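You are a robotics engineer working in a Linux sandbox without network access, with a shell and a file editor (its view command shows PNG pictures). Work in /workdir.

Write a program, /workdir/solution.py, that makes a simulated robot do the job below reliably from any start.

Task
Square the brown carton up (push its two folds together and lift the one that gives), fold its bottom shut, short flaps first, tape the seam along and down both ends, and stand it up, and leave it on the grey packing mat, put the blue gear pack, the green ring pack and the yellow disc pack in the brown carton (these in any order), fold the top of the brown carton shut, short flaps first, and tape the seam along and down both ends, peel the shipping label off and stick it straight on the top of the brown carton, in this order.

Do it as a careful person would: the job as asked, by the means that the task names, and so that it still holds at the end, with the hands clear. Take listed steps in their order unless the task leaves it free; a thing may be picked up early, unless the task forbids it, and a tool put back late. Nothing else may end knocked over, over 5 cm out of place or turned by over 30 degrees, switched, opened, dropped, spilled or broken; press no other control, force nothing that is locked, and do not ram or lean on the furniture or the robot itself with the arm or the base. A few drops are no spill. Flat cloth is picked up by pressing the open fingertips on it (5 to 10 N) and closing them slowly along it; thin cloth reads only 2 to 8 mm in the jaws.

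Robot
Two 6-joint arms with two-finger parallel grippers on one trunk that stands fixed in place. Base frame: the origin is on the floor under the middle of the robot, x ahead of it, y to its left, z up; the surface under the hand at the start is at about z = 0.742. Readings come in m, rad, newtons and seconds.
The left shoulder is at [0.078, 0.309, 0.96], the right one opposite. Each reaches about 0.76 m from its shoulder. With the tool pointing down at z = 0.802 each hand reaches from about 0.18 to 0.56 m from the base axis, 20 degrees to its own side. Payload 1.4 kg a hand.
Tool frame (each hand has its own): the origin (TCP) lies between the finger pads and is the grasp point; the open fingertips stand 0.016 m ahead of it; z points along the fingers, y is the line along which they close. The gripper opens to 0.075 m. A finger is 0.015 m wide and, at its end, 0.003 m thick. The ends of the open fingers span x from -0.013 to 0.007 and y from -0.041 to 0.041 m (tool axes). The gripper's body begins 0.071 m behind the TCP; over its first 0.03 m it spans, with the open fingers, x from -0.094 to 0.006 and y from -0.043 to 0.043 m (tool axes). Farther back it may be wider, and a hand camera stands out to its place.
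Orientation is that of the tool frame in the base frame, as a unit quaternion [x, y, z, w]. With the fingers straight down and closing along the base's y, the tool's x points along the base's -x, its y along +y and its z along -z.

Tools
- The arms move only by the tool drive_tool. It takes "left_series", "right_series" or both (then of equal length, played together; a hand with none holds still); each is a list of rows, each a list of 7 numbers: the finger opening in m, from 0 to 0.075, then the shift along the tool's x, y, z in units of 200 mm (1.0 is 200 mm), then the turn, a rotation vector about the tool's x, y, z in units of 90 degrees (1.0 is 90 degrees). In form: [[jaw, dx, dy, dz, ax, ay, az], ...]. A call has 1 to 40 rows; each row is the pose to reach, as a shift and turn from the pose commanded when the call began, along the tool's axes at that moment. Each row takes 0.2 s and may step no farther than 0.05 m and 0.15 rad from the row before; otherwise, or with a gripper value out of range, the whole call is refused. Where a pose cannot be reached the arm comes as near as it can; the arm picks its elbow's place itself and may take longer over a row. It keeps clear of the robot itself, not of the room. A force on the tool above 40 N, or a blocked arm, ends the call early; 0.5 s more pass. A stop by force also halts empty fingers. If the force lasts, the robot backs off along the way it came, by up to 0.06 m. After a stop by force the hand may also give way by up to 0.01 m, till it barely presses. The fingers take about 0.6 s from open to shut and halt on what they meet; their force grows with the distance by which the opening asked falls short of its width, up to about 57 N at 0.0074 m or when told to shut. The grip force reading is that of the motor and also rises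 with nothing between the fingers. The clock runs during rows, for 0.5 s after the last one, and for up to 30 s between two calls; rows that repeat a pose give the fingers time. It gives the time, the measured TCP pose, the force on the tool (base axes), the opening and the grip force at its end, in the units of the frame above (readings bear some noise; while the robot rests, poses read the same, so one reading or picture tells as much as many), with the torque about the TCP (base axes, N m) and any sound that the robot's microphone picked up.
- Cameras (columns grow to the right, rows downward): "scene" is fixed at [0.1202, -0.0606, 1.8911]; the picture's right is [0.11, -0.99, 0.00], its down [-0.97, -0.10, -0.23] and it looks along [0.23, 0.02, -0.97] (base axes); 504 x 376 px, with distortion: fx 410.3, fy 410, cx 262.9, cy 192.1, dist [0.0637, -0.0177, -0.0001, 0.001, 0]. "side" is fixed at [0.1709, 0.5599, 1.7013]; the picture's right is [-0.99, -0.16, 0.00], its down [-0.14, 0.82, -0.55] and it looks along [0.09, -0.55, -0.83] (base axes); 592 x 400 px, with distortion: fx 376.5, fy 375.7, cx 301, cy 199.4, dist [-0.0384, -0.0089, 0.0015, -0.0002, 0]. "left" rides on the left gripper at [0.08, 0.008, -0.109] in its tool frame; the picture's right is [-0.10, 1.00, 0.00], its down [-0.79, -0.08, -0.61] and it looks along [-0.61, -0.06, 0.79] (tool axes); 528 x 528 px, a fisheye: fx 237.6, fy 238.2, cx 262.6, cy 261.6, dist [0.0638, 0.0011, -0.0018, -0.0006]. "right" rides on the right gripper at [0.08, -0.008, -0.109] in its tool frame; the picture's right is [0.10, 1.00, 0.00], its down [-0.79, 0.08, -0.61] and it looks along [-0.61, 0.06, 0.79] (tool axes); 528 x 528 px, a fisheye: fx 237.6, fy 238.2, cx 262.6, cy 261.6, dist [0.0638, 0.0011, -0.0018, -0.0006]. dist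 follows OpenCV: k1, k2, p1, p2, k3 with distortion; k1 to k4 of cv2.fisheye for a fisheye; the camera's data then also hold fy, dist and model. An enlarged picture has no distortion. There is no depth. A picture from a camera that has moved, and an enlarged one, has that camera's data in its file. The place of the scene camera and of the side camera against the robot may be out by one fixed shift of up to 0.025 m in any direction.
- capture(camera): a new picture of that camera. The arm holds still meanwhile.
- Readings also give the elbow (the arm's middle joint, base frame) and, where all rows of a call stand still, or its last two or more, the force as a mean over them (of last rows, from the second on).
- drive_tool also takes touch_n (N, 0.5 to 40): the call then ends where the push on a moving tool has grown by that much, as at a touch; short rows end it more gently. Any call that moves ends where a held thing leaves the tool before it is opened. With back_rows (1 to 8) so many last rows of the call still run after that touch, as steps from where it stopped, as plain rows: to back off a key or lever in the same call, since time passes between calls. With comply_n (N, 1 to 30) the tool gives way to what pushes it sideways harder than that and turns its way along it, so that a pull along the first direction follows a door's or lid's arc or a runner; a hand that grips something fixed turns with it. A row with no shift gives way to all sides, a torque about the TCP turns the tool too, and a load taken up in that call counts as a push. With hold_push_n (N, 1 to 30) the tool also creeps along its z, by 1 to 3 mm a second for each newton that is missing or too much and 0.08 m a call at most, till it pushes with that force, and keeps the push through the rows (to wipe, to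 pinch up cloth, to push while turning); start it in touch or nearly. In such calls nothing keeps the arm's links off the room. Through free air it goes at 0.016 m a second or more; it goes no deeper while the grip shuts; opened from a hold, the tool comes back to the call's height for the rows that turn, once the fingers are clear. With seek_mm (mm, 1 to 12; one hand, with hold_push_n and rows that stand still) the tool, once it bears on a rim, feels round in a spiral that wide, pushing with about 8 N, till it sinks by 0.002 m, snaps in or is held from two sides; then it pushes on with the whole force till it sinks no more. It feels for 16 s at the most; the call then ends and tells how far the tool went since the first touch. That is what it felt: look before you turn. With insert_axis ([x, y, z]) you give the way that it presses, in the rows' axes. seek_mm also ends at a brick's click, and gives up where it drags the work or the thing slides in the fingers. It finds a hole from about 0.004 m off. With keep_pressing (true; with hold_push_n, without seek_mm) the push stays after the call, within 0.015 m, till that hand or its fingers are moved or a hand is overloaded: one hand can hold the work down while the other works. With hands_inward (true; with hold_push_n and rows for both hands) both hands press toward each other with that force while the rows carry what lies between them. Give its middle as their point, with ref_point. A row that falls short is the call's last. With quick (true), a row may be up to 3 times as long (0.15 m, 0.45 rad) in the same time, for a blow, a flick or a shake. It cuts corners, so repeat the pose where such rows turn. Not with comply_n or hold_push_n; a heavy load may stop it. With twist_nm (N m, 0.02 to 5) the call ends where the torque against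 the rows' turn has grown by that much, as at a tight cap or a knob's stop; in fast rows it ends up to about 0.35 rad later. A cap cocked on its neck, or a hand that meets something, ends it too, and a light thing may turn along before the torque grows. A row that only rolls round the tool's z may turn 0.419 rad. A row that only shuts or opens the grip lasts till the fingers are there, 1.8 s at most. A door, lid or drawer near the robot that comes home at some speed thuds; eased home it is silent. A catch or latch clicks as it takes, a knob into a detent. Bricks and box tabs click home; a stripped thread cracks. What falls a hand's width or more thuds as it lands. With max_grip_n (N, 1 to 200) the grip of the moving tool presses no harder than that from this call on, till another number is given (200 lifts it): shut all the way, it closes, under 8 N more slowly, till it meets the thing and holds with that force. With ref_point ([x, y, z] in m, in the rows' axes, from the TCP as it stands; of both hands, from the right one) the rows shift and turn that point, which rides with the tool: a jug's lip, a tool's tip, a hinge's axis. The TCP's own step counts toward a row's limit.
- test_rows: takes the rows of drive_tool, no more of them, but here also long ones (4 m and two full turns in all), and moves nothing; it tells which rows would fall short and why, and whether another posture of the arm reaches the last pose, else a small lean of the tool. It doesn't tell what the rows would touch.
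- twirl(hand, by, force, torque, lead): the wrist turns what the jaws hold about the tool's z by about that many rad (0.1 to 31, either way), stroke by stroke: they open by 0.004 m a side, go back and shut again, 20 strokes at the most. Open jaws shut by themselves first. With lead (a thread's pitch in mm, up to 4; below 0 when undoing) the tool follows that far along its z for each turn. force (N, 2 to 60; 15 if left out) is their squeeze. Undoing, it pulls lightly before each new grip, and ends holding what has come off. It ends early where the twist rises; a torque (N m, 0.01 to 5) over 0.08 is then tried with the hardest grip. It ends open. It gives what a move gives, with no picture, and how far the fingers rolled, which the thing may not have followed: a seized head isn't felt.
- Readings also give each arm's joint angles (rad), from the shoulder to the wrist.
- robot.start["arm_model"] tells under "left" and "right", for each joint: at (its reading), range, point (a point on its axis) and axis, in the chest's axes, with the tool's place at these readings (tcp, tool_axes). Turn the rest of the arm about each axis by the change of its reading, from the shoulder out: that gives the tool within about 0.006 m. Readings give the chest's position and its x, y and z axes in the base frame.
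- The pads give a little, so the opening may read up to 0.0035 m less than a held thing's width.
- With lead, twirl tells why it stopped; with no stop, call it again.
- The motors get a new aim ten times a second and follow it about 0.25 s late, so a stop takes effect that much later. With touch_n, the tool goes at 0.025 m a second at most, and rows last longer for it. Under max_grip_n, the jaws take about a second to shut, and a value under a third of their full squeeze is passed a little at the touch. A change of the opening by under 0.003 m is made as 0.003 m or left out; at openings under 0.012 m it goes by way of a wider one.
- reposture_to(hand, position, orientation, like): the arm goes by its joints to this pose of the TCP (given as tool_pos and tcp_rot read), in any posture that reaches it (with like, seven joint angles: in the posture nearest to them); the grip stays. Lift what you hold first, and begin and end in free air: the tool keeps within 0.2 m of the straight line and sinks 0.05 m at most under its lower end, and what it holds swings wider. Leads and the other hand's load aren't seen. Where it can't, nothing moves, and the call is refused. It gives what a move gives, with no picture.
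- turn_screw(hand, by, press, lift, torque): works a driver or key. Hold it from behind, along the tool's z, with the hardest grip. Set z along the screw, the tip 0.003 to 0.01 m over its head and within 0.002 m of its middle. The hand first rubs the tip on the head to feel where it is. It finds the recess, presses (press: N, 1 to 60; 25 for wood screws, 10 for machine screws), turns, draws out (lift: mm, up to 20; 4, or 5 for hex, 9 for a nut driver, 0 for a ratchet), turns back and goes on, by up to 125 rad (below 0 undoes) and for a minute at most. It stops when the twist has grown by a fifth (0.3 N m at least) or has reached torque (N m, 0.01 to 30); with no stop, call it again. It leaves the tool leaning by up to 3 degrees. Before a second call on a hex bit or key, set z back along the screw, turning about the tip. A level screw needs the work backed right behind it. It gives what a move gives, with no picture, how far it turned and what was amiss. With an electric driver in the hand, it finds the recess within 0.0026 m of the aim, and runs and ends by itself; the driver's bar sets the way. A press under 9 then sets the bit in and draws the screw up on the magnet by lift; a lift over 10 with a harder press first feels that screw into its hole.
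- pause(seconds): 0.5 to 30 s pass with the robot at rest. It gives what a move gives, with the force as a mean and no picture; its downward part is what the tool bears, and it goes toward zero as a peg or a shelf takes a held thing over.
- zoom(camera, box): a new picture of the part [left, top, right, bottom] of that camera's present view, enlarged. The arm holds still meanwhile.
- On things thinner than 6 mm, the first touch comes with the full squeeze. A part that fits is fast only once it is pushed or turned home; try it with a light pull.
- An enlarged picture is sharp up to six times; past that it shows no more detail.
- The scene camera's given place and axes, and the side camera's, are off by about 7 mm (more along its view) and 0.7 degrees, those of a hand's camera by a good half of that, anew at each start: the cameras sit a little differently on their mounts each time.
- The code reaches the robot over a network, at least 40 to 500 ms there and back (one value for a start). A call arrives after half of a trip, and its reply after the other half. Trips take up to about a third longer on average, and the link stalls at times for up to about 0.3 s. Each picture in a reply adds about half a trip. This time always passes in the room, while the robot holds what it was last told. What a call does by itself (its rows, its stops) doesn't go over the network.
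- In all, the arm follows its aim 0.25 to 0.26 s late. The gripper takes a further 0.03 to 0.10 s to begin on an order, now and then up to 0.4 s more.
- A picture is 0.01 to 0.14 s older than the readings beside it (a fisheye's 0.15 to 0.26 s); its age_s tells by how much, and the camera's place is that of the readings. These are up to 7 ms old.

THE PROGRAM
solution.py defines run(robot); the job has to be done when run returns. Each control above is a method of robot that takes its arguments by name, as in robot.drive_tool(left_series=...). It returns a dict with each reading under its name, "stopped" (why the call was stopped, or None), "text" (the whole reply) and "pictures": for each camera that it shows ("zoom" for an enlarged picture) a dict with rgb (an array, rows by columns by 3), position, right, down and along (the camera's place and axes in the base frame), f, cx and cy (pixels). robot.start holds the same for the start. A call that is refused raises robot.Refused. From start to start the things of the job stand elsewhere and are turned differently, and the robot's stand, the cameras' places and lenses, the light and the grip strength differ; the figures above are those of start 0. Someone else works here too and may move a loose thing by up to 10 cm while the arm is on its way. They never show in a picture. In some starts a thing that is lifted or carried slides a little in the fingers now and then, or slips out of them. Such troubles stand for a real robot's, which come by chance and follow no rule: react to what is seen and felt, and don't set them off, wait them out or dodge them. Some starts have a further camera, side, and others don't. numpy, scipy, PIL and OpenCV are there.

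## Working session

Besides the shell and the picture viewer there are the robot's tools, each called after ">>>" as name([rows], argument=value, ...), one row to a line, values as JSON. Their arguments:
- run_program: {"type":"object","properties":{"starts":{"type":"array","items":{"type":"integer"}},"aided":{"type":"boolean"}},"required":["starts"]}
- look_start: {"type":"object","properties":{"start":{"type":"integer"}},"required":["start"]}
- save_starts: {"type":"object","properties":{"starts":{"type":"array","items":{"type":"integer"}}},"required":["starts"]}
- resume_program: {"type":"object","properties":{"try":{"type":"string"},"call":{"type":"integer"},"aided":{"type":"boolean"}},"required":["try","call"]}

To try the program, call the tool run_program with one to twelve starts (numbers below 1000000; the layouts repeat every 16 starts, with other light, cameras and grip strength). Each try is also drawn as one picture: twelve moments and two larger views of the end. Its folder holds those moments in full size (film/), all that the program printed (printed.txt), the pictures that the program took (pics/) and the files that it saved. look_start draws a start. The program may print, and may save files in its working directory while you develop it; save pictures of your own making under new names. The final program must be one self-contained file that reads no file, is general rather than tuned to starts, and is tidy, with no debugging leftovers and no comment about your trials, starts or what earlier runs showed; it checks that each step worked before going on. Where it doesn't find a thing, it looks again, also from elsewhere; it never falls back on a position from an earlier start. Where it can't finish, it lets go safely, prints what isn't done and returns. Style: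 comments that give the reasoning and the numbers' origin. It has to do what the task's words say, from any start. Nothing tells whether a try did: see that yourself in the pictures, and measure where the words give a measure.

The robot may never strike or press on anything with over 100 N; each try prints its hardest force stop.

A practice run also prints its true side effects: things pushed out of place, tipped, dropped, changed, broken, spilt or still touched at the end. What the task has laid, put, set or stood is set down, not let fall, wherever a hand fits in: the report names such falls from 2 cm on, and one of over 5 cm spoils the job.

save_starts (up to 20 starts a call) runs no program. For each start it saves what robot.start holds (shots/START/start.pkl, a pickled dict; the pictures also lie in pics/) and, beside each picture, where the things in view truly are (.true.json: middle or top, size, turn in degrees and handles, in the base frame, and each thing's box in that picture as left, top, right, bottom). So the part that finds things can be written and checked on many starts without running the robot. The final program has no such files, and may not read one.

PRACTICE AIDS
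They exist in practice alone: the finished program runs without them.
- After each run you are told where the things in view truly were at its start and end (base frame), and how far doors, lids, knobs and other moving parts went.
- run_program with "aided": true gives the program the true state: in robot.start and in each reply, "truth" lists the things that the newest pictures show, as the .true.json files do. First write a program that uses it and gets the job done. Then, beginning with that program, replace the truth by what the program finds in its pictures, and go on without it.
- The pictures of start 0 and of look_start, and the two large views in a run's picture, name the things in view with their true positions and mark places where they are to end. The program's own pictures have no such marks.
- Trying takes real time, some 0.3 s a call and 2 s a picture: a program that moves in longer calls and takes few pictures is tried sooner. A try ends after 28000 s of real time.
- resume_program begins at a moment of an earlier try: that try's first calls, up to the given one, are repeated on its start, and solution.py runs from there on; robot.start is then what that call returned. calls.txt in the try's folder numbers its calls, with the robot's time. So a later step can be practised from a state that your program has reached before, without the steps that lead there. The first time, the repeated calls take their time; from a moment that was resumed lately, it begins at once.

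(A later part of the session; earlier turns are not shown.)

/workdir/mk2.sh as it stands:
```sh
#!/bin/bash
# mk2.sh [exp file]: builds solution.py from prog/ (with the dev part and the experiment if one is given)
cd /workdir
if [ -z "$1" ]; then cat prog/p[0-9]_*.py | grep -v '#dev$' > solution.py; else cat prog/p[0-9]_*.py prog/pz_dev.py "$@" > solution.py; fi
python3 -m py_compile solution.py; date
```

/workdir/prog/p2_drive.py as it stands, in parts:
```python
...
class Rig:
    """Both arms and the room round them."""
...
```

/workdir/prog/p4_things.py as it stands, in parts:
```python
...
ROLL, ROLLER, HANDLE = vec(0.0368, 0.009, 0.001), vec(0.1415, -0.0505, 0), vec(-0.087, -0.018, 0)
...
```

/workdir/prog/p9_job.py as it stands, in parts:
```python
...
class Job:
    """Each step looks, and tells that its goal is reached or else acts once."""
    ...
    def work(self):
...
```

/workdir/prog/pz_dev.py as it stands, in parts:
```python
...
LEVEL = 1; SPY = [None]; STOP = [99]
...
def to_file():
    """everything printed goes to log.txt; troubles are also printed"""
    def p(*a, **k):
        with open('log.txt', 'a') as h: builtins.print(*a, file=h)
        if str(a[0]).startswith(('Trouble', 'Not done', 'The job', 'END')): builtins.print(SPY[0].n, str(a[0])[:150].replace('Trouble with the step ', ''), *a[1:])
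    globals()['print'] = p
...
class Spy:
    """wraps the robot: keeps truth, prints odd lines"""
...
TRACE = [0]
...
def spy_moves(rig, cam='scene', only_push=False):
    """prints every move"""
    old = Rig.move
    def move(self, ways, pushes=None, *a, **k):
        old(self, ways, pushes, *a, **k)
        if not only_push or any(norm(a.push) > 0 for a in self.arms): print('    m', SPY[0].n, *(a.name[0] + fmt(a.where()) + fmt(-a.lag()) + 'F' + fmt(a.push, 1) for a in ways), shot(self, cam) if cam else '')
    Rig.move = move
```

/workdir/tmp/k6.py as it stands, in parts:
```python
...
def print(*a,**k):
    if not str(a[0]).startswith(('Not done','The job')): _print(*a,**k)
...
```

>>> resume_program(try="094_start19", call=197, aided=true)

```text
start 19: the program ran to its end; ended at 465 s after 47 calls; force stops 0; side effects: none; picture: runs/097_start19/film.png
truly, at the start (base frame, m): brown carton middle [0.476, -0.088, 0.744], turned -76.0 degrees; grey packing mat top [0.485, -0.2, 0.742], turned -90.0 degrees; blue gear pack middle [0.498, 0.085, 0.754], turned -175.0 degrees; brown carton inside top [0.432, -0.099, 0.82], turned -76.0 degrees; green ring pack middle [0.328, 0.078, 0.755], turned 153.0 degrees; yellow disc pack middle [0.386, 0.29, 0.754], turned -104.0 degrees; shipping label middle [0.665, 0.059, 0.815], turned -75.0 degrees; brown carton left bottom flap middle [0.385, -0.074, 0.75], turned to 0.0 degrees (shut 90.0, open 0.0); brown carton front bottom flap middle [0.389, -0.109, 0.744], turned to 0.0 degrees (shut 90.0, open 0.0); brown carton left wall middle [0.467, -0.054, 0.75], turned to 2.0 degrees (shut 90.0, open 0.0); brown carton back bottom flap middle [0.425, -0.255, 0.753], turned to 0.0 degrees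 (shut 90.0, open 0.0); brown carton right bottom flap middle [0.437, -0.288, 0.746], turned to -0.0 degrees (shut 90.0, open 0.0); brown carton back wall middle [0.511, -0.234, 0.753], turned to 178.0 degrees (shut 90.0, open 0.0); brown carton left top flap middle [0.55, -0.034, 0.75], turned to 0.0 degrees (shut 90.0, open 0.0); brown carton front top flap middle [0.562, -0.067, 0.744], turned to 0.0 degrees (shut 90.0, open 0.0); brown carton right wall middle [0.519, -0.268, 0.746], turned to 2.0 degrees (shut 90.0, open 0.0)
truly, at the end (base frame, m): brown carton middle [0.331, -0.117, 0.868], turned -85.0 degrees; grey packing mat top [0.485, -0.2, 0.742], turned -90.0 degrees; blue gear pack middle [0.465, 0.146, 0.754], turned 67.0 degrees; brown carton inside top [0.408, -0.111, 0.913], turned -85.0 degrees; green ring pack middle [0.328, 0.078, 0.755], turned 153.0 degrees; yellow disc pack middle [0.386, 0.29, 0.754], turned -104.0 degrees; shipping label middle [0.665, 0.059, 0.815], turned -75.0 degrees; brown carton front bottom flap middle [0.359, -0.115, 0.946], turned to 45.8 degrees (shut 90.0, open 0.0); brown carton left bottom flap middle [0.401, -0.041, 0.911], turned to 95.7 degrees (shut 90.0, open 0.0); brown carton left wall middle [0.4, -0.003, 0.868], turned to 87.4 degrees (shut 90.0, open 0.0); brown carton right bottom flap middle [0.416, -0.188, 0.91], turned to 97.1 degrees (shut 90.0, open 0.0); brown carton back bottom flap middle [0.46, -0.114, 0.948], turned to 40.5 degrees (shut 90.0, open 0.0); brown carton right wall middle [0.417, -0.226, 0.868], turned to 87.4 degrees (shut 90.0, open 0.0); brown carton left top flap middle [0.4, -0.003, 0.784], turned to 0.0 degrees (shut 90.0, open 0.0); brown carton back wall middle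 [0.485, -0.112, 0.868], turned to 92.6 degrees (shut 90.0, open 0.0); brown carton front top flap middle [0.332, -0.117, 0.78], turned to 0.7 degrees (shut 90.0, open 0.0)
truly, parts that move: brown carton left bottom flap turns from 90 (shut) to 0 (open) degrees: 0 at the start, 0 to 95.7 on the way, 95.7 at the end; brown carton front bottom flap turns from 90 (shut) to 0 (open) degrees: 0 at the start, 0 to 46.7 on the way, 45.8 at the end; brown carton left wall turns from 90 (shut) to 0 (open) degrees: 2 at the start, 2 to 90.6 on the way, 87.4 at the end; brown carton back bottom flap turns from 90 (shut) to 0 (open) degrees: 0 at the start, 0 to 80 on the way, 40.5 at the end; brown carton right bottom flap turns from 90 (shut) to 0 (open) degrees: -0 at the start, -0 to 97.2 on the way, 97.1 at the end; brown carton back wall turns from 90 (shut) to 0 (open) degrees: 178 at the start, 89.4 to 178 on the way, 92.6 at the end; brown carton left top flap turns from 90 (shut) to 0 (open) degrees: 0 at the start, 0 to 0 on the way, 0 at the end; brown carton front top flap turns from 90 (shut) to 0 (open) degrees: 0 at the start, 0 to 2.3 on the way, 0.7 at the end
rw=91
    m 202 l[488 -41 980][-0 1 -1]F[0 0 0] [318 -117 868] -96 t90 bbf=1 fbf=47 lbf=96 rbf=97 rw=91
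    m 204 l[490 -42 980][2 0 -1]F[0 0 0] [322 -111 869] -96 t90 bbf=0 fbf=47 lbf=96 rbf=97 rw=87
    m 206 l[431 -36 932][3 -0 1]F[-0 -0 -6] [319 -110 868] -96 t90 bbf=80 fbf=47 lbf=96 rbf=97 rw=87
   watch 208 l[3 -0 1][3 -0 7] bbf=80 fbf=47 lbf=96 rbf=97 btf=0 ftf=2 ltf=0 rtf=-0 bw=92 lw=88 rw=87
    m 209 l[453 -38 965][3 1 -1]F[-0 -0 -3] [322 -110 868] -96 t90 bbf=42 fbf=47 lbf=96 rbf=97 rw=87
    m 211 l[452 -38 966][3 0 -0]F[0 0 0] [321 -110 868] -96 t90 bbf=41 fbf=47 lbf=96 rbf=97 rw=87
    m 213 l[451 -38 966][2 0 -0]F[0 0 0] [322 -110 868] -96 t90 bbf=40 fbf=47 lbf=96 rbf=97 rw=87
    m 215 l[451 16 975][2 -0 2]F[0 0 0] [322 -110 868] -96 t90 bbf=40 fbf=47 lbf=96 rbf=97 rw=87
    m 217 l[387 63 1032][1 0 0]F[0 0 0] [322 -110 868] -96 t90 bbf=40 fbf=47 lbf=96 rbf=97 rw=87
    m 220 r[348 -235 1078][-3 0 -1]F[0 0 0] [322 -110 868] -96 t90 bbf=40 fbf=47 lbf=96 rbf=97 rw=87
   fits [0.81]
  saw 222 carton 0.81 [405 -128 870] yaw -95.6 [88 45 95 43 104 2 -0 0 -1] moved [3 4 -0] [0.3 0.2 0.5]
      err [-0.5 -1.6 2.2] 0.3 bbf=40 fbf=47 lbf=96 rbf=97 btf=1 ftf=1 ltf=0 rtf=-0 bw=93 lw=87 rw=87
   plan l pinch the front flap 0.93 [-59 98 57 70 -0 0]
    m 223 r[288 -472 1026][0 -0 -1]F[0 0 0] [322 -110 868] -96 t90 bbf=40 fbf=47 lbf=96 rbf=97 rw=87
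    m 225 l[396 25 971][-1 -1 -4]F[0 0 0] [322 -110 868] -96 t90 bbf=40 fbf=47 lbf=96 rbf=97 rw=87
    m 227 l[382 -24 960][2 -0 -1]F[0 0 0] [322 -110 868] -96 t90 bbf=40 fbf=47 lbf=96 rbf=97 rw=87
    m 229 l[380 -24 962][1 0 1]F[0 0 0] [322 -110 869] -96 t90 bbf=40 fbf=46 lbf=96 rbf=97 rw=87
    m 231 l[374 -23 962][-1 -0 1]F[0 0 0] [333 -117 870] -86 t91 bbf=40 fbf=46 lbf=96 rbf=97 rw=87
    m 233 l[374 -23 962][-1 -0 1]F[0 0 0] [333 -117 870] -85 t91 bbf=40 fbf=46 lbf=96 rbf=97 rw=87
    m 235 l[377 -24 961][1 -1 -1]F[0 0 0] [331 -117 868] -85 t90 bbf=40 fbf=46 lbf=96 rbf=97 rw=87
    m 237 l[388 28 977][4 -2 2]F[0 0 0] [331 -117 868] -85 t90 bbf=40 fbf=46 lbf=96 rbf=97 rw=87
    m 239 l[384 36 1005][1 -0 2]F[0 0 0] [331 -117 868] -85 t90 bbf=40 fbf=46 lbf=96 rbf=97 rw=87
    m 242 r[379 -171 1049][-1 3 -4]F[0 0 0] [331 -117 868] -85 t90 bbf=40 fbf=46 lbf=96 rbf=97 rw=87
   fits [0.81]
  saw 244 carton 0.85 [416 -120 870] yaw -85.3 [87 45 95 42 104 1 -1 0 -0] moved [-4 -0 0] [-0.4 -0.1 -0.3]
      err [0.4 -0.4 2.4] -0.4 bbf=40 fbf=46 lbf=96 rbf=97 btf=1 ftf=1 ltf=0 rtf=-0 bw=93 lw=87 rw=87
cpu 3 real 103
```

>>> resume_program(try="094_start18", call=51, aided=true)

```text
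start 18: the program ran to its end; ended at 133 s after 19 calls; force stops 0; side effects: none; picture: runs/098_start18/film.png
truly, at the start (base frame, m): brown carton middle [0.45, -0.28, 0.744], turned -101.0 degrees; grey packing mat top [0.385, -0.3, 0.742], turned -90.0 degrees; blue gear pack middle [0.442, -0.063, 0.755], turned -12.0 degrees; brown carton inside top [0.406, -0.272, 0.82], turned -101.0 degrees; green ring pack middle [0.429, 0.231, 0.755], turned 88.0 degrees; yellow disc pack middle [0.406, 0.057, 0.754], turned 133.0 degrees; shipping label middle [0.552, -0.006, 0.815], turned -116.0 degrees; brown carton left bottom flap middle [0.373, -0.23, 0.75], turned to 0.0 degrees (shut 90.0, open 0.0); brown carton front bottom flap middle [0.363, -0.263, 0.744], turned to 0.0 degrees (shut 90.0, open 0.0); brown carton left wall middle [0.457, -0.246, 0.75], turned to 2.0 degrees (shut 90.0, open 0.0); brown carton back bottom flap middle [0.334, -0.41, 0.753], turned to 0.0 degrees (shut 90.0, open 0.0); brown carton right bottom flap middle [0.331, -0.446, 0.746], turned to -0.0 degrees (shut 90.0, open 0.0); brown carton back wall middle [0.421, -0.427, 0.753], turned to 178.0 degrees (shut 90.0, open 0.0); brown carton left top flap middle [0.54, -0.262, 0.75], turned to 0.0 degrees (shut 90.0, open 0.0); brown carton front top flap middle [0.537, -0.297, 0.744], turned to 0.0 degrees (shut 90.0, open 0.0); brown carton right wall middle [0.415, -0.462, 0.746], turned to 2.0 degrees (shut 90.0, open 0.0)
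truly, at the end (base frame, m): grey packing mat top [0.385, -0.3, 0.742], turned -90.0 degrees; blue gear pack middle [0.268, 0.125, 0.754], turned -89.0 degrees; brown carton inside top [0.393, -0.21, 0.82], turned -96.0 degrees; green ring pack middle [0.429, 0.231, 0.755], turned 88.0 degrees; yellow disc pack middle [0.406, 0.057, 0.754], turned 133.0 degrees; shipping label middle [0.552, -0.006, 0.815], turned -116.0 degrees; brown carton left bottom flap middle [0.357, -0.17, 0.75], turned to 0.0 degrees (shut 90.0, open 0.0); brown carton back bottom flap middle [0.333, -0.354, 0.753], turned to 0.0 degrees (shut 90.0, open 0.0); brown carton right bottom flap middle [0.333, -0.389, 0.746], turned to -0.0 degrees (shut 90.0, open 0.0); brown carton front bottom flap middle [0.35, -0.205, 0.744], turned to 0.0 degrees (shut 90.0, open 0.0); brown carton left wall middle [0.442, -0.18, 0.75], turned to 2.0 degrees (shut 90.0, open 0.0); brown carton back wall middle [0.422, -0.364, 0.753], turned to 178.0 degrees (shut 90.0, open 0.0); brown carton right wall middle [0.418, -0.399, 0.746], turned to 2.0 degrees (shut 90.0, open 0.0); brown carton left top flap middle [0.526, -0.189, 0.75], turned to 0.0 degrees (shut 90.0, open 0.0); brown carton front top flap middle [0.526, -0.224, 0.744], turned to 0.1 degrees (shut 90.0, open 0.0); brown carton right top flap middle [0.502, -0.408, 0.746], turned to 0.0 degrees (shut 90.0, open 0.0)
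truly, parts that move: brown carton left bottom flap turns from 90 (shut) to 0 (open) degrees: 0 at the start, 0 to 0 on the way, 0 at the end; brown carton front bottom flap turns from 90 (shut) to 0 (open) degrees: 0 at the start, 0 to 0 on the way, 0 at the end; brown carton left wall turns from 90 (shut) to 0 (open) degrees: 2 at the start, 2 to 2 on the way, 2 at the end; brown carton back bottom flap turns from 90 (shut) to 0 (open) degrees: 0 at the start, 0 to 0 on the way, 0 at the end; brown carton right bottom flap turns from 90 (shut) to 0 (open) degrees: -0 at the start, -0 to -0 on the way, -0 at the end; brown carton back wall turns from 90 (shut) to 0 (open) degrees: 178 at the start, 178 to 178 on the way, 178 at the end; brown carton left top flap turns from 90 (shut) to 0 (open) degrees: 0 at the start, 0 to 0 on the way, 0 at the end; brown carton front top flap turns from 90 (shut) to 0 (open) degrees: 0 at the start, 0 to 0.1 on the way, 0.1 at the end
   plan l slide the carton 1.00 [12 32 25]
   plan r slide the carton -0.32 [52 16 -172] 1:gun4#13=-3
   plan l slide the carton 1.00 [19 24 49]
   plan r slide the carton 1.00 [12 29 -60]
  m 61 l[430 -165 742][2 7 -2]F[-4 7 2] r[353 -528 747][-3 0 -3]F[1 -4 -2] [450 -280 744] -101 t0 rw=2
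  m 63 l[403 -106 743][0 -5 -1]F[2 -3 -1] r[361 -470 747][-3 -1 -3]F[0 -5 -3] [450 -280 744] -101 t0 rw=2
   lag [0 -5 -1][2 -3 -1] [-3 -1 -3][0 -5 -3]
  m 65 l[408 -97 789][5 -7 5]F[-0 -1 -1] r[370 -486 796][8 -7 6]F[-0 0 -2] [450 -280 744] -101 t0 rw=2
   fits [0.92]
  saw 70 carton 0.92 [430 -294 821] yaw -96.6 [2 2 -1 -1 -1 -0 0 -1 -0] moved [2 -4 0] [-0.0 0.0 -0.6]
      err [-12.5 66.0 0.0] 4.8 bbf=0 fbf=0 lbf=0 rbf=-0 btf=0 ftf=0 ltf=0 rtf=0 bw=178 lw=2 rw=2
cpu 2 real 44
```

```bash
cd /workdir; cat > exp/g1.py <<'EOF'

def spied(name, cam='scene'):
    """logs every move made inside the function of that name"""
    owner, key = (globals(), name) if '.' not in name else (None, name.split('.')[1])
    f = globals()[name] if owner else getattr(globals()[name.split('.')[0]], key)
    def g(*a, **k):
        global LEVEL
        old, lv = Rig.move, LEVEL; print('  >', name); spy_moves(None, cam); LEVEL = 3
        try: return f(*a, **k)
        finally: Rig.move = old; LEVEL = lv
    if owner: owner[key] = g
    else: setattr(globals()[name.split('.')[0]], key, g)
def run(robot):
    global LEVEL; LEVEL=1; TRACE[:]=[0]; to_file()
    spied('carry_by_ends')
    for n in ('lower_pack','push_aside','Labelling.peel','Labelling.stick'): spied(n,None)
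    try: Job(Spy(robot)).work()
    except Exception:
        import traceback; print('END', traceback.format_exc()[-600:])
    print('END real %.0f cpu %.0f'%(_time.time()-SPY[0].t0,_time.process_time()))
EOF
./mk2.sh exp/g1.py
```

```text
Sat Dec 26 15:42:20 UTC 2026
```

>>> run_program(starts=[16,17,20,21,22,26], aided=true)

```text
start 16: the program ran to its end; ended at 873 s after 456 calls; force stops 2, the hardest at 46 N; side effects: pk ring is still touched; picture: runs/099_start16/film.png
truly, at the start (base frame, m): brown carton middle [0.372, -0.163, 0.744], turned -104.0 degrees; grey packing mat top [0.385, -0.25, 0.742], turned -90.0 degrees; blue gear pack middle [0.348, 0.047, 0.754], turned -89.0 degrees; brown carton inside top [0.328, -0.152, 0.82], turned -104.0 degrees; green ring pack middle [0.223, 0.098, 0.755], turned -176.0 degrees; yellow disc pack middle [0.422, 0.076, 0.754], turned -21.0 degrees; shipping label middle [0.505, 0.128, 0.815], turned -121.0 degrees; brown carton left wall middle [0.38, -0.129, 0.75], turned to 2.0 degrees (shut 90.0, open 0.0); brown carton front bottom flap middle [0.285, -0.141, 0.744], turned to 0.0 degrees (shut 90.0, open 0.0); brown carton left bottom flap middle [0.298, -0.108, 0.75], turned to 0.0 degrees (shut 90.0, open 0.0); brown carton back wall middle [0.335, -0.309, 0.753], turned to 178.0 degrees (shut 90.0, open 0.0); brown carton front top flap middle [0.458, -0.185, 0.744], turned to 0.0 degrees (shut 90.0, open 0.0); brown carton left top flap middle [0.463, -0.15, 0.75], turned to 0.0 degrees (shut 90.0, open 0.0); brown carton back bottom flap middle [0.249, -0.287, 0.753], turned to 0.0 degrees (shut 90.0, open 0.0); brown carton back top flap middle [0.421, -0.33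, 0.753], turned to 0.0 degrees (shut 90.0, open 0.0); brown carton right wall middle [0.326, -0.343, 0.746], turned to 2.0 degrees (shut 90.0, open 0.0)
truly, at the end (base frame, m): brown carton middle [0.51, -0.151, 0.794], turned -88.0 degrees; grey packing mat top [0.385, -0.25, 0.742], turned -90.0 degrees; blue gear pack middle [0.335, 0.153, 0.754], turned -44.0 degrees; brown carton inside top [0.433, -0.154, 0.75], turned -88.0 degrees; green ring pack middle [0.229, 0.094, 0.755], turned -175.0 degrees; yellow disc pack middle [0.422, 0.076, 0.754], turned -21.0 degrees; shipping label middle [0.505, 0.128, 0.815], turned -121.0 degrees; brown carton left wall middle [0.429, -0.046, 0.794], turned to 87.4 degrees (shut 90.0, open 0.0); brown carton left top flap middle [0.429, -0.047, 0.879], turned to 1.4 degrees (shut 90.0, open 0.0); brown carton left bottom flap middle [0.432, -0.084, 0.75], turned to 93.9 degrees (shut 90.0, open 0.0); brown carton back wall middle [0.357, -0.164, 0.794], turned to 92.6 degrees (shut 90.0, open 0.0); brown carton back bottom flap middle [0.395, -0.162, 0.744], turned to 90.1 degrees (shut 90.0, open 0.0); brown carton back top flap middle [0.358, -0.164, 0.883], turned to 1.1 degrees (shut 90.0, open 0.0); label feeder middle [0.556, 0.097, 0.777], turned -121.0 degrees; red tape gun middle [0.376, -0.592, 0.769], turned 11.0 degrees; brown carton right top flap middle [0.438, -0.269, 0.879], turned to 0.0 degrees (shut 90.0, open 0.0)
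truly, parts that move: brown carton left wall turns from 90 (shut) to 0 (open) degrees: 2 at the start, 2 to 91.2 on the way, 87.4 at the end; brown carton front bottom flap turns from 90 (shut) to 0 (open) degrees: 0 at the start, -5 to 90.4 on the way, 90.3 at the end; brown carton left bottom flap turns from 90 (shut) to 0 (open) degrees: 0 at the start, 0 to 172 on the way, 93.9 at the end; brown carton back wall turns from 90 (shut) to 0 (open) degrees: 178 at the start, 45 to 178 on the way, 92.6 at the end; brown carton front top flap turns from 90 (shut) to 0 (open) degrees: 0 at the start, -0.9 to 2.8 on the way, -0.7 at the end; brown carton left top flap turns from 90 (shut) to 0 (open) degrees: 0 at the start, 0 to 12.1 on the way, 1.4 at the end; brown carton back bottom flap turns from 90 (shut) to 0 (open) degrees: 0 at the start, -18 to 90.6 on the way, 90.1 at the end; brown carton back top flap turns from 90 (shut) to 0 (open) degrees: 0 at the start, -3 to 7.6 on the way, 1.1 at the end
58 'slide the flat carton into reach': a move was cut short (stopped in row 9 (right hand): the force on the tool passed its limit 
77 'slide the flat carton into reach': a move was cut short (stopped in row 12 (right hand): the force on the tool passed its limit
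439 'put the green pack in': a move was cut short (stopped in row 5 (left hand): the held thing left the tool; the commanded pose is
456 END File "solution.py", line 2463, in stow
    return bring_pack(rig, pack, free_spots(rig, pack))
  File "solution.py", line 2105, in bring_pack
    take_pack(rig, arm, pack, like, grip)
    ~~~~~~~~~^^^^^^^^^^^^^^^^^^^^^^^^^^^^
  File "solution.py", line 2073, in take_pack
    pick_up(rig, arm, pack, like @ grip, PACK_OPENING, 2 * pack.halves[0, 1], PACK_SQUEEZE)
    ~~~~~~~^^^^^^^^^^^^^^^^^^^^^^^^^^^^^^^^^^^^^^^^^^^^^^^^^^^^^^^^^^^^^^^^^^^^^^^^^^^^^^^^
  File "solution.py", line 1430, in pick_up
    rig.things.remove(thing)
    ~~~~~~~~~~~~~~~~~^^^^^^^
ValueError: list.remove(x): x not in list

456 END real 1277 cpu 33

start 17: the program ran to its end; ended at 2232 s after 888 calls; force stops 0; side effects: pk gun is still touched; picture: runs/099_start17/film.png
truly, at the start (base frame, m): brown carton middle [0.435, -0.225, 0.744], turned -90.0 degrees; grey packing mat top [0.435, -0.3, 0.742], turned -90.0 degrees; blue gear pack middle [0.414, 0.178, 0.754], turned -4.0 degrees; brown carton inside top [0.39, -0.225, 0.82], turned -90.0 degrees; green ring pack middle [0.258, 0.004, 0.755], turned 6.0 degrees; yellow disc pack middle [0.422, 0.077, 0.754], turned 147.0 degrees; shipping label middle [0.531, 0.01, 0.815], turned -90.0 degrees; brown carton left bottom flap middle [0.35, -0.19, 0.75], turned to 0.0 degrees (shut 90.0, open 0.0); brown carton front bottom flap middle [0.346, -0.225, 0.744], turned to 0.0 degrees (shut 90.0, open 0.0); brown carton back bottom flap middle [0.346, -0.375, 0.753], turned to 0.0 degrees (shut 90.0, open 0.0); brown carton left wall middle [0.435, -0.19, 0.75], turned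 to 2.0 degrees (shut 90.0, open 0.0); brown carton right bottom flap middle [0.35, -0.41, 0.746], turned to -0.0 degrees (shut 90.0, open 0.0); brown carton back wall middle [0.435, -0.375, 0.753], turned to 178.0 degrees (shut 90.0, open 0.0); brown carton right wall middle [0.435, -0.41, 0.746], turned to 2.0 degrees (shut 90.0, open 0.0); brown carton left top flap middle [0.52, -0.19, 0.75], turned to 0.0 degrees (shut 90.0, open 0.0); brown carton front top flap middle [0.524, -0.225, 0.744], turned to 0.0 degrees (shut 90.0, open 0.0)
truly, at the end (base frame, m): brown carton middle [0.502, -0.205, 0.794], turned -84.0 degrees; grey packing mat top [0.435, -0.3, 0.742], turned -90.0 degrees; blue gear pack middle [0.419, -0.216, 0.763], turned -84.0 degrees; brown carton inside top [0.426, -0.212, 0.75], turned -84.0 degrees; green ring pack middle [0.476, -0.212, 0.764], turned 96.0 degrees; shipping label middle [0.531, 0.01, 0.815], turned -90.0 degrees; red tape gun middle [0.371, -0.558, 0.954], turned -173.0 degrees; brown carton right wall middle [0.437, -0.327, 0.794], turned to 87.4 degrees (shut 90.0, open 0.0); brown carton right top flap middle [0.432, -0.29, 0.832], turned to 103.3 degrees (shut 90.0, open 0.0); brown carton back top flap middle [0.388, -0.223, 0.845], turned to 90.6 degrees (shut 90.0, open 0.0); brown carton right bottom flap middle [0.432, -0.289, 0.747], turned to 89.7 degrees (shut 90.0, open 0.0); brown carton front top flap middle [0.464, -0.209, 0.845], turned to 90.6 degrees (shut 90.0, open 0.0); brown carton back wall middle [0.35, -0.226, 0.794], turned to 92.6 degrees (shut 90.0, open 0.0); brown carton back bottom flap middle [0.388, -0.223, 0.744], turned to 90.0 degrees (shut 90.0, open 0.0); brown carton front bottom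 flap middle [0.464, -0.209, 0.744], turned to 90.0 degrees (shut 90.0, open 0.0); leaflet middle [0.774, -0.38, 0.873], turned -90.0 degrees
truly, parts that move: brown carton left bottom flap turns from 90 (shut) to 0 (open) degrees: 0 at the start, -2.2 to 172 on the way, 89.7 at the end; brown carton front bottom flap turns from 90 (shut) to 0 (open) degrees: 0 at the start, -4.8 to 90.6 on the way, 90 at the end; brown carton back bottom flap turns from 90 (shut) to 0 (open) degrees: 0 at the start, -17.5 to 90.5 on the way, 90 at the end; brown carton left wall turns from 90 (shut) to 0 (open) degrees: 2 at the start, 2 to 135 on the way, 87.4 at the end; brown carton right bottom flap turns from 90 (shut) to 0 (open) degrees: -0 at the start, -3.1 to 172 on the way, 89.7 at the end; brown carton back wall turns from 90 (shut) to 0 (open) degrees: 178 at the start, 45 to 178 on the way, 92.6 at the end; brown carton right wall turns from 90 (shut) to 0 (open) degrees: 2 at the start, 2 to 135 on the way, 87.4 at the end; brown carton left top flap turns from 90 (shut) to 0 (open) degrees: 0 at the start, 0 to 172 on the way, 100.3 at the end
673 'tape the top': the left hand has no room to hold the carton.
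703 'tape the top': the carton is not to be seen.
733 'tape the top': the carton is not to be seen.
762 'tape the top': the carton is not to be seen.
791 'tape the top': the carton is not to be seen.
822 'tape the top': the carton is not to be seen.
852 'tape the top': the carton is not to be seen.
883 'tape the top': the carton is not to be seen.
888 Not done: tape the top; put the gun back; stick the label on; draw the hands clear
888 END real 3340 cpu 124

start 20: the program ran to its end; ended at 738 s after 364 calls; force stops 0; side effects: none; picture: runs/099_start20/film.png
truly, at the start (base frame, m): brown carton middle [0.564, -0.257, 0.744], turned -126.0 degrees; grey packing mat top [0.585, -0.25, 0.742], turned -90.0 degrees; blue gear pack middle [0.452, 0.23, 0.754], turned -51.0 degrees; brown carton inside top [0.528, -0.231, 0.82], turned -126.0 degrees; green ring pack middle [0.476, 0.001, 0.756], turned 156.0 degrees; yellow disc pack middle [0.484, 0.089, 0.754], turned 75.0 degrees; shipping label middle [0.686, 0.073, 0.815], turned -78.0 degrees; brown carton back bottom flap middle [0.405, -0.327, 0.753], turned to 0.0 degrees (shut 90.0, open 0.0); brown carton front bottom flap middle [0.492, -0.205, 0.744], turned to 0.0 degrees (shut 90.0, open 0.0); brown carton right bottom flap middle [0.387, -0.358, 0.746], turned to -0.0 degrees (shut 90.0, open 0.0); brown carton left bottom flap middle [0.516, -0.179, 0.75], turned to 0.0 degrees (shut 90.0, open 0.0); brown carton back wall middle [0.477, -0.379, 0.753], turned to 178.0 degrees (shut 90.0, open 0.0); brown carton right wall middle [0.456, -0.408, 0.746], turned to 2.0 degrees (shut 90.0, open 0.0); brown carton left wall middle [0.585, -0.229, 0.75], turned to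 2.0 degrees (shut 90.0, open 0.0)
truly, at the end (base frame, m): brown carton middle [0.509, -0.23, 0.868], turned -42.0 degrees; grey packing mat top [0.585, -0.25, 0.742], turned -90.0 degrees; blue gear pack middle [0.452, 0.23, 0.754], turned -51.0 degrees; brown carton inside top [0.561, -0.173, 0.913], turned -42.0 degrees; green ring pack middle [0.568, 0.156, 0.755], turned 134.0 degrees; yellow disc pack middle [0.484, 0.089, 0.754], turned 75.0 degrees; shipping label middle [0.686, 0.073, 0.815], turned -78.0 degrees; red tape gun middle [0.465, -0.59, 0.769], turned 42.0 degrees; brown carton front bottom flap middle [0.535, -0.202, 0.919], turned to 90.3 degrees (shut 90.0, open 0.0); brown carton front top flap middle [0.509, -0.23, 0.78], turned to -0.9 degrees (shut 90.0, open 0.0); brown carton left bottom flap middle [0.508, -0.127, 0.913], turned to 93.7 degrees (shut 90.0, open 0.0); brown carton right bottom flap middle [0.619, -0.224, 0.911], turned to 96.2 degrees (shut 90.0, open 0.0)
truly, parts that move: brown carton back bottom flap turns from 90 (shut) to 0 (open) degrees: 0 at the start, -14.2 to 90.5 on the way, 90.2 at the end; brown carton front bottom flap turns from 90 (shut) to 0 (open) degrees: 0 at the start, -5 to 90.4 on the way, 90.3 at the end; brown carton right bottom flap turns from 90 (shut) to 0 (open) degrees: -0 at the start, -0.1 to 172 on the way, 96.2 at the end; brown carton left bottom flap turns from 90 (shut) to 0 (open) degrees: 0 at the start, 0 to 172 on the way, 93.7 at the end; brown carton back wall turns from 90 (shut) to 0 (open) degrees: 178 at the start, 45 to 178 on the way, 92.6 at the end; brown carton right wall turns from 90 (shut) to 0 (open) degrees: 2 at the start, 2 to 135 on the way, 87.4 at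 the end; brown carton left wall turns from 90 (shut) to 0 (open) degrees: 2 at the start, 2 to 135 on the way, 87.4 at the end; brown carton back top flap turns from 90 (shut) to 0 (open) degrees: 0 at the start, -0.9 to 3.9 on the way, 1.6 at the end
335 'stand the carton up': the right hand has no room to carry the carton.
344 'stand the carton up': the right hand has no room to carry the carton.
352 'stand the carton up': the right hand has no room to carry the carton.
360 'stand the carton up': the right hand has no room to carry the carton.
364 Not done: stand the carton up; put the green pack in; put the blue pack in; put the yellow pack in; fold the left top flap; fold the right top flap; fold the back top flap; fold the front top flap; tape the top; put the gun back; stick the label on; draw the hands clear
364 END real 1076 cpu 32

start 21: the program ran to its end; ended at 972 s after 458 calls; force stops 0; side effects: pk carton back bottom is still touched; picture: runs/099_start21/film.png
truly, at the start (base frame, m): brown carton middle [0.535, -0.275, 0.744], turned -90.0 degrees; grey packing mat top [0.535, -0.35, 0.742], turned -90.0 degrees; blue gear pack middle [0.576, -0.059, 0.754], turned 70.0 degrees; brown carton inside top [0.49, -0.275, 0.82], turned -90.0 degrees; green ring pack middle [0.374, -0.03, 0.755], turned 34.0 degrees; yellow disc pack middle [0.514, 0.106, 0.754], turned 22.0 degrees; shipping label middle [0.631, -0.04, 0.815], turned -90.0 degrees; brown carton front bottom flap middle [0.446, -0.275, 0.744], turned to 0.0 degrees (shut 90.0, open 0.0); brown carton left bottom flap middle [0.45, -0.24, 0.75], turned to 0.0 degrees (shut 90.0, open 0.0); brown carton back bottom flap middle [0.446, -0.425, 0.753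], turned to 0.0 degrees (shut 90.0, open 0.0); brown carton right bottom flap middle [0.45, -0.46, 0.746], turned to -0.0 degrees (shut 90.0, open 0.0); brown carton left wall middle [0.535, -0.24, 0.75], turned to 2.0 degrees (shut 90.0, open 0.0); brown carton back wall middle [0.535, -0.425, 0.753], turned to 178.0 degrees (shut 90.0, open 0.0); brown carton right wall middle [0.535, -0.46, 0.746], turned to 2.0 degrees (shut 90.0, open 0.0); brown carton left top flap middle [0.62, -0.24, 0.75], turned to 0.0 degrees (shut 90.0, open 0.0); brown carton front top flap middle [0.624, -0.275, 0.744], turned to 0.0 degrees (shut 90.0, open 0.0)
truly, at the end (base frame, m): brown carton middle [0.279, -0.282, 0.73], turned -84.0 degrees; grey packing mat top [0.535, -0.35, 0.742], turned -90.0 degrees; blue gear pack middle [0.355, 0.12, 0.754], turned 136.0 degrees; brown carton inside top [0.207, -0.287, 0.782], turned -84.0 degrees; green ring pack middle [0.374, -0.03, 0.755], turned 34.0 degrees; yellow disc pack middle [0.514, 0.106, 0.754], turned 22.0 degrees; shipping label middle [0.631, -0.04, 0.815], turned -90.0 degrees; brown carton right top flap middle [0.336, -0.387, 0.84], turned to 1.1 degrees (shut 90.0, open 0.0); brown carton back top flap middle [0.299, -0.279, 0.903], turned to 6.5 degrees (shut 90.0, open 0.0); brown carton right wall middle [0.259, -0.397, 0.805], turned to 87.4 degrees (shut 90.0, open 0.0); brown carton back wall middle [0.217, -0.289, 0.871], turned to 92.6 degrees (shut 90.0, open 0.0); brown carton right bottom flap middle [0.212, -0.364, 0.786], turned to 89.8 degrees (shut 90.0, open 0.0); brown carton back bottom flap middle [0.186, -0.294, 0.815], turned to 88.4 degrees (shut 90.0, open 0.0); brown carton front top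 flap middle [0.36, -0.273, 0.767], turned to 0.4 degrees (shut 90.0, open 0.0); brown carton front bottom flap middle [0.217, -0.288, 0.745], turned to 89.6 degrees (shut 90.0, open 0.0); brown carton left bottom flap middle [0.202, -0.217, 0.778], turned to 94.9 degrees (shut 90.0, open 0.0)
truly, parts that move: brown carton front bottom flap turns from 90 (shut) to 0 (open) degrees: 0 at the start, -5.3 to 90.5 on the way, 89.6 at the end; brown carton left bottom flap turns from 90 (shut) to 0 (open) degrees: 0 at the start, 0 to 172 on the way, 94.9 at the end; brown carton back bottom flap turns from 90 (shut) to 0 (open) degrees: 0 at the start, -16.1 to 90.4 on the way, 88.4 at the end; brown carton right bottom flap turns from 90 (shut) to 0 (open) degrees: -0 at the start, -0 to 172 on the way, 89.8 at the end; brown carton left wall turns from 90 (shut) to 0 (open) degrees: 2 at the start, 2 to 92.7 on the way, 87.4 at the end; brown carton back wall turns from 90 (shut) to 0 (open) degrees: 178 at the start, 45 to 178 on the way, 92.6 at the end; brown carton right wall turns from 90 (shut) to 0 (open) degrees: 2 at the start, 2 to 135 on the way, 87.4 at the end; brown carton left top flap turns from 90 (shut) to 0 (open) degrees: 0 at the start, 0 to 2.6 on the way, 1 at the end
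137 'fold the left bottom flap': the left flap is caught.
377 'stand the carton up': a move was cut short (out of reach).
407 'stand the carton up': the carton is not to be seen.
424 'stand the carton up': a move was cut short (out of reach).
454 'stand the carton up': the carton is not to be seen.
458 Not done: stand the carton up; put the green pack in; put the blue pack in; put the yellow pack in; fold the left top flap; fold the right top flap; fold the back top flap; fold the front top flap; tape the top; put the gun back; stick the label on; draw the hands clear
458 END real 1419 cpu 74

start 22: the program ran to its end; ended at 256 s after 112 calls; force stops 0; side effects: none; picture: runs/099_start22/film.png
truly, at the start (base frame, m): grey packing mat top [0.385, -0.25, 0.742], turned -90.0 degrees; blue gear pack middle [0.365, 0.194, 0.754], turned -23.0 degrees; brown carton inside top [0.38, -0.178, 0.82], turned -172.0 degrees; green ring pack middle [0.233, 0.035, 0.755], turned -68.0 degrees; yellow disc pack middle [0.452, 0.069, 0.754], turned 3.0 degrees; shipping label middle [0.55, 0.064, 0.815], turned -101.0 degrees; brown carton left wall middle [0.42, -0.217, 0.75], turned to 2.0 degrees (shut 90.0, open 0.0); brown carton left bottom flap middle [0.409, -0.133, 0.75], turned to 0.0 degrees (shut 90.0, open 0.0); brown carton left top flap middle [0.432, -0.302, 0.75], turned to 0.0 degrees (shut 90.0, open 0.0); brown carton front bottom flap middle [0.374, -0.134, 0.744], turned to 0.0 degrees (shut 90.0, open 0.0); brown carton front top flap middle [0.397, -0.31, 0.744], turned to 0.0 degrees (shut 90.0, open 0.0); brown carton back wall middle [0.237, -0.242, 0.753], turned to 178.0 degrees (shut 90.0, open 0.0); brown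 carton back bottom flap middle [0.225, -0.154, 0.753], turned to 0.0 degrees (shut 90.0, open 0.0); brown carton back top flap middle [0.249, -0.33, 0.753], turned to 0.0 degrees (shut 90.0, open 0.0); brown carton right bottom flap middle [0.191, -0.163, 0.746], turned to -0.0 degrees (shut 90.0, open 0.0); leaflet middle [0.707, -0.406, 0.873], turned -94.0 degrees
truly, at the end (base frame, m): grey packing mat top [0.385, -0.25, 0.742], turned -90.0 degrees; blue gear pack middle [0.365, 0.194, 0.754], turned -23.0 degrees; brown carton inside top [0.436, -0.171, 0.821], turned -146.0 degrees; green ring pack middle [0.233, 0.035, 0.755], turned -68.0 degrees; yellow disc pack middle [0.452, 0.069, 0.754], turned 3.0 degrees; shipping label middle [0.55, 0.064, 0.815], turned -101.0 degrees; red tape gun middle [0.369, -0.591, 0.769], turned 10.0 degrees; brown carton right top flap middle [0.357, -0.382, 0.746], turned to -0.0 degrees (shut 90.0, open 0.0); brown carton back top flap middle [0.388, -0.365, 0.753], turned to 0.4 degrees (shut 90.0, open 0.0); brown carton right wall middle [0.309, -0.312, 0.746], turned to 2.0 degrees (shut 90.0, open 0.0); brown carton back wall middle [0.338, -0.292, 0.753], turned to 178.0 degrees (shut 90.0, open 0.0); brown carton right bottom flap middle [0.261, -0.242, 0.746], turned to -0.0 degrees (shut 90.0, open 0.0); brown carton back bottom flap middle [0.288, -0.219, 0.753], turned to -0.3 degrees (shut 90.0, open 0.0); brown carton front top flap middle [0.512, -0.281, 0.744], turned to 0.0 degrees (shut 90.0, open 0.0); brown carton left top flap middle [0.538, -0.258, 0.75], turned to 0.2 degrees (shut 90.0, open 0.0)
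truly, parts that move: brown carton left wall turns from 90 (shut) to 0 (open) degrees: 2 at the start, 2 to 2 on the way, 2 at the end; brown carton left bottom flap turns from 90 (shut) to 0 (open) degrees: 0 at the start, 0 to 0 on the way, 0 at the end; brown carton left top flap turns from 90 (shut) to 0 (open) degrees: 0 at the start, 0 to 0.2 on the way, 0.2 at the end; brown carton front bottom flap turns from 90 (shut) to 0 (open) degrees: 0 at the start, -0.1 to 0 on the way, -0 at the end; brown carton front top flap turns from 90 (shut) to 0 (open) degrees: 0 at the start, 0 to 0 on the way, 0 at the end; brown carton back wall turns from 90 (shut) to 0 (open) degrees: 178 at the start, 178 to 178 on the way, 178 at the end; brown carton back bottom flap turns from 90 (shut) to 0 (open) degrees: 0 at the start, -0.3 to 0.2 on the way, -0.3 at the end; brown carton back top flap turns from 90 (shut) to 0 (open) degrees: 0 at the start, 0 to 0.4 on the way, 0.4 at the end
41 'slide the flat carton into reach': the left hand has no room to slide the carton.
50 'slide the flat carton into reach': the left hand has no room to slide the carton.
60 'slide the flat carton into reach': the left hand has no room to slide the carton.
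70 'slide the flat carton into reach': the left hand has no room to slide the carton.
80 'slide the flat carton into reach': the left hand has no room to slide the carton.
88 'slide the flat carton into reach': the left hand has no room to slide the carton.
97 'slide the flat carton into reach': the left hand has no room to slide the carton.
106 'slide the flat carton into reach': the left hand has no room to slide the carton.
112 Not done: slide the flat carton into reach; square the carton up; stand it on its top; fold the left bottom flap; fold the right bottom flap; fold the back bottom flap; fold the front bottom flap; tape the bottom; lay the gun aside; stand the carton up; put the green pack in; put the blue pack in; put the yellow pack in; fold the left top flap; fold the right top flap; fold the back top flap; fold the front top flap; tape the top; put the gun back; stick the label on; draw the hands clear
112 END real 340 cpu 30

start 26: the program ran to its end; ended at 836 s after 381 calls; force stops 0; side effects: pk gun is still touched; picture: runs/099_start26/film.png
truly, at the start (base frame, m): brown carton middle [0.504, -0.13, 0.744], turned -92.0 degrees; grey packing mat top [0.485, -0.15, 0.742], turned -90.0 degrees; blue gear pack middle [0.482, 0.146, 0.754], turned -116.0 degrees; brown carton inside top [0.46, -0.128, 0.82], turned -92.0 degrees; green ring pack middle [0.344, 0.148, 0.755], turned -24.0 degrees; yellow disc pack middle [0.433, 0.242, 0.754], turned -89.0 degrees; shipping label middle [0.655, 0.084, 0.815], turned -103.0 degrees; brown carton left bottom flap middle [0.421, -0.092, 0.75], turned to 0.0 degrees (shut 90.0, open 0.0); brown carton front bottom flap middle [0.416, -0.127, 0.744], turned to 0.0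 degrees (shut 90.0, open 0.0); brown carton left wall middle [0.506, -0.095, 0.75], turned to 2.0 degrees (shut 90.0, open 0.0); brown carton back bottom flap middle [0.409, -0.276, 0.753], turned to 0.0 degrees (shut 90.0, open 0.0); brown carton right bottom flap middle [0.412, -0.312, 0.746], turned to -0.0 degrees (shut 90.0, open 0.0); brown carton back wall middle [0.498, -0.28, 0.753], turned to 178.0 degrees (shut 90.0, open 0.0); brown carton left top flap middle [0.591, -0.099, 0.75], turned to 0.0 degrees (shut 90.0, open 0.0); brown carton front top flap middle [0.593, -0.134, 0.744], turned to 0.0 degrees (shut 90.0, open 0.0); brown carton right wall middle [0.497, -0.315, 0.746], turned to 2.0 degrees (shut 90.0, open 0.0)
truly, at the end (base frame, m): brown carton middle [0.315, -0.1, 0.866], turned -93.0 degrees; grey packing mat top [0.485, -0.15, 0.742], turned -90.0 degrees; blue gear pack middle [0.482, 0.146, 0.754], turned -116.0 degrees; brown carton inside top [0.391, -0.105, 0.912], turned -93.0 degrees; green ring pack middle [0.344, 0.148, 0.755], turned -24.0 degrees; yellow disc pack middle [0.433, 0.242, 0.754], turned -89.0 degrees; shipping label middle [0.655, 0.084, 0.815], turned -103.0 degrees; red tape gun middle [0.186, -0.374, 1.028], turned -148.0 degrees; brown carton right bottom flap middle [0.387, -0.181, 0.91], turned to 96.0 degrees (shut 90.0, open 0.0); brown carton right wall middle [0.385, -0.219, 0.867], turned to 88.1 degrees (shut 90.0, open 0.0); brown carton front bottom flap middle [0.339, -0.102, 0.946], turned to 41.2 degrees (shut 90.0, open 0.0); brown carton back bottom flap middle [0.442, -0.113, 0.948], turned to 40.4 degrees (shut 90.0, open 0.0); brown carton right top flap middle [0.385, -0.219, 0.783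], turned to -0.0 degrees (shut 90.0, open 0.0); brown carton front top flap middle [0.316, -0.1, 0.778], turned to 0.3 degrees (shut 90.0, open 0.0); brown carton left bottom flap middle [0.394, -0.033, 0.906], turned to 101.9 degrees (shut 90.0, open 0.0); brown carton back wall middle [0.468, -0.114, 0.868], turned to 91.9 degrees (shut 90.0, open 0.0)
truly, parts that move: brown carton left bottom flap turns from 90 (shut) to 0 (open) degrees: 0 at the start, 0 to 172 on the way, 101.9 at the end; brown carton front bottom flap turns from 90 (shut) to 0 (open) degrees: 0 at the start, -5.2 to 81.4 on the way, 41.2 at the end; brown carton left wall turns from 90 (shut) to 0 (open) degrees: 2 at the start, 2 to 89.2 on the way, 88.1 at the end; brown carton back bottom flap turns from 90 (shut) to 0 (open) degrees: 0 at the start, -19.6 to 80.3 on the way, 40.4 at the end; brown carton right bottom flap turns from 90 (shut) to 0 (open) degrees: -0 at the start, -0 to 172 on the way, 96 at the end; brown carton back wall turns from 90 (shut) to 0 (open) degrees: 178 at the start, 45 to 178 on the way, 91.9 at the end; brown carton left top flap turns from 90 (shut) to 0 (open) degrees: 0 at the start, 0 to 0.9 on the way, 0.8 at the end; brown carton front top flap turns from 90 (shut) to 0 (open) degrees: 0 at the start, -1.9 to 3.6 on the way, 0.3 at the end
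11 'find the things': a move was cut short (out of reach).
232 'tape the bottom': the right hand has no room to draw the tape.
245 'tape the bottom': the left camera finds no place to look from.
274 'tape the bottom': the carton is not to be seen.
305 'tape the bottom': the carton is not to be seen.
319 'tape the bottom': the left camera finds no place to look from.
348 'tape the bottom': the carton is not to be seen.
377 'tape the bottom': the carton is not to be seen.
381 Not done: tape the bottom; lay the gun aside; stand the carton up; put the green pack in; put the blue pack in; put the yellow pack in; fold the left top flap; fold the right top flap; fold the back top flap; fold the front top flap; tape the top; put the gun back; stick the label on; draw the hands clear
381 END real 1295 cpu 57
```

```bash
cd /workdir
for s in 20 21; do echo "--- $s"; sed -n '/lay the gun aside at/,$p' runs/099_start$s/log.txt | grep -v '^      err' | cut -c1-170 | head -32; done
```

```text
--- 20
== lay the gun aside at call 296, t 576, real 867
  saw 300 carton 0.71 [440 -159 869] yaw -88.0 [87 90 96 90 105 1 1 0 1] moved [-0 -5 -2] [-0.1 -0.3 -1.9]
  > carry_by_ends
   plan l carry the carton 1.00 [-0 54 91]
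   plan r carry the carton 1.00 [-10 56 147]
    m 301 l[435 -15 841][0 0 -5]F[0 0 0] [365 -164 866] -88 t89 rw=87
    m 303 l[437 -38 825][1 -0 -2]F[0 0 0] [365 -164 866] -88 t89 rw=87
    m 305 r[445 -302 845][-0 1 -2]F[0 0 0] [365 -164 866] -88 t89 rw=87
    m 307 r[446 -281 826][1 -0 -1]F[0 0 0] [365 -164 866] -88 t89 rw=87
    m 309 l[439 -47 828][2 -2 1]F[0 -1 0] r[444 -272 828][-1 1 1]F[-0 1 0] [365 -164 866] -88 t89 rw=87
    m 311 l[440 -48 828][3 -2 2]F[0 -5 1] r[444 -271 828][-0 1 1]F[-0 5 1] [365 -164 867] -88 t89 rw=87
    m 313 l[355 -63 901][2 -14 14]F[0 -5 1] r[355 -266 891][-6 9 3]F[-0 5 1] [362 -182 866] -82 t89 rw=87
    m 315 l[494 -58 901][-4 -17 14]F[0 -5 1] r[514 -252 892][-4 14 5]F[-0 5 1] [492 -226 868] -48 t90 rw=87
    m 317 l[496 -58 850][-3 -18 14]F[0 -5 1] r[515 -252 843][-3 15 6]F[-0 5 1] [494 -226 868] -48 t90 rw=87
    m 319 l[502 -47 843][3 -7 7]F[0 -0 0] r[517 -258 839][-1 9 3]F[-0 0 0] [494 -226 868] -47 t90 rw=87
    m 321 l[497 -12 856][1 -1 -1]F[0 -0 0] r[522 -297 857][2 -0 0]F[-0 0 0] [494 -226 868] -47 t90 rw=87
   fits [-0.27 -0.77 0.15 0.50]
   fits [-0.27 -0.77 0.15 0.50 0.15 0.48]
  saw 335 carton 0.75 [560 -170 870] yaw 138.6 [87 90 96 90 105 0 1 0 3] moved [52 -16 75] [0.1 -0.1 -136.4]
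  > carry_by_ends
   plan l carry the carton 1.00 [4 55 87]
   plan r carry the carton -2.58 [-55 48 31] 0:reach 7:T0#27=-40
   plan l carry the carton 1.00 [-0 57 105]
   plan r carry the carton -2.80 [-55 66 45] 5:reach 7:T0#27=-43
Trouble with the step 'stand the carton up': the right hand has no room to carry the carton.
  saw 344 carton 0.83 [561 -170 870] yaw -41.8 [87 91 105 90 96 -1 2 0 0] moved [1 0 -0] [-0.0 0.3 -0.4]
  > carry_by_ends
   plan l carry the carton 1.00 [2 56 95]
   plan r carry the carton -2.60 [-55 48 31] 0:reach 7:T0#27=-40
   plan l carry the carton 1.00 [-1 55 101]
   plan r carry the carton -2.76 [-55 68 45] 0:reach 5:reach 7:T0#27=-42
Trouble with the step 'stand the carton up': the right hand has no room to carry the carton.
--- 21
== lay the gun aside at call 329, t 664, real 920
  saw 334 carton 0.85 [420 -262 869] yaw -82.7 [88 91 95 91 91 -0 0 2 1] moved [3 -0 -2] [-0.1 -0.2 1.4]
  > carry_by_ends
   plan l carry the carton 1.00 [0 55 85]
   plan r carry the carton 1.00 [-25 54 158]
    m 335 l[401 -120 847][-1 0 1]F[0 0 0] [344 -269 866] -82 t89 rw=87
    m 337 l[404 -143 826][-1 -1 -1]F[0 0 0] [344 -269 866] -82 t89 rw=87
    m 339 r[438 -404 845][-0 1 -3]F[0 0 0] [344 -269 866] -82 t89 rw=87
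    m 341 r[436 -385 825][0 -2 -2]F[0 0 0] [344 -269 866] -82 t89 rw=87
    m 343 r[436 -383 826][0 -2 -3]F[0 0 0] [344 -269 866] -82 t89 rw=87
    m 345 l[406 -151 830][0 -1 4]F[0 -1 0] r[434 -375 826][-0 1 -1]F[-0 1 0] [344 -269 866] -82 t89 rw=87
    m 347 l[407 -151 830][1 -1 3]F[1 -5 1] r[436 -374 827][1 1 0]F[-1 5 1] [344 -270 866] -82 t89 rw=87
    m 349 l[326 -166 895][3 -6 9]F[1 -5 1] r[350 -384 887][-2 2 -0]F[-1 5 1] [283 -288 732] -81 t23 rw=87
    m 351 l[446 -164 907][-3 -16 20]F[0 -5 1] r[465 -358 889][-4 16 2]F[-0 5 1] [289 -283 735] -78 t24 rw=87
    m 353 l[448 -165 856][-1 -17 20]F[0 -5 1] r[465 -358 840][-4 16 4]F[-0 5 1] [288 -283 735] -78 t24 rw=87
    m 355 l[449 -155 844][0 -7 7]F[0 -0 0] r[468 -367 837][-1 8 1]F[-0 0 0] [288 -283 735] -78 t24 rw=87
    m 357 l[447 -118 852][1 -0 -4]F[0 -0 0] r[472 -405 855][1 -1 -1]F[-0 0 0] [288 -283 735] -78 t24 rw=87
   fits [-1.49 -1.19 -0.06 0.12]
   fits [-1.49 -1.19 -0.06 0.12 -0.01 0.00]
   fits [-0.27 -0.12 0.10 0.16]
   fits [-0.27 -0.12 0.10 0.16 0.06 0.16]
   >> 377 ["right hand out of reach, approached as far as the arm can: row 13 (row 13: the arm would meet the robot's body; short by 0.006 m and 0.017 rad)"]
Trouble with the step 'stand the carton up': a move was cut short (out of reach).
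   fits [-1.48 -1.28 0.01 0.09]
   fits [-1.48 -1.28 0.01 0.09 0.14 0.16]
   fits [0.09 0.12 0.12 0.20]
   fits [0.09 0.12 0.12 0.20 0.11 0.20]
   fits [-0.08 -0.06 0.17 0.07]
   fits [-0.08 -0.06 0.17 0.07 0.17 0.06]
Trouble with the step 'stand the carton up': the carton is not to be seen.
   fits [-1.48 -1.28 -0.11 0.10]
   fits [-1.48 -1.28 -0.11 0.10 0.00 0.07]
```

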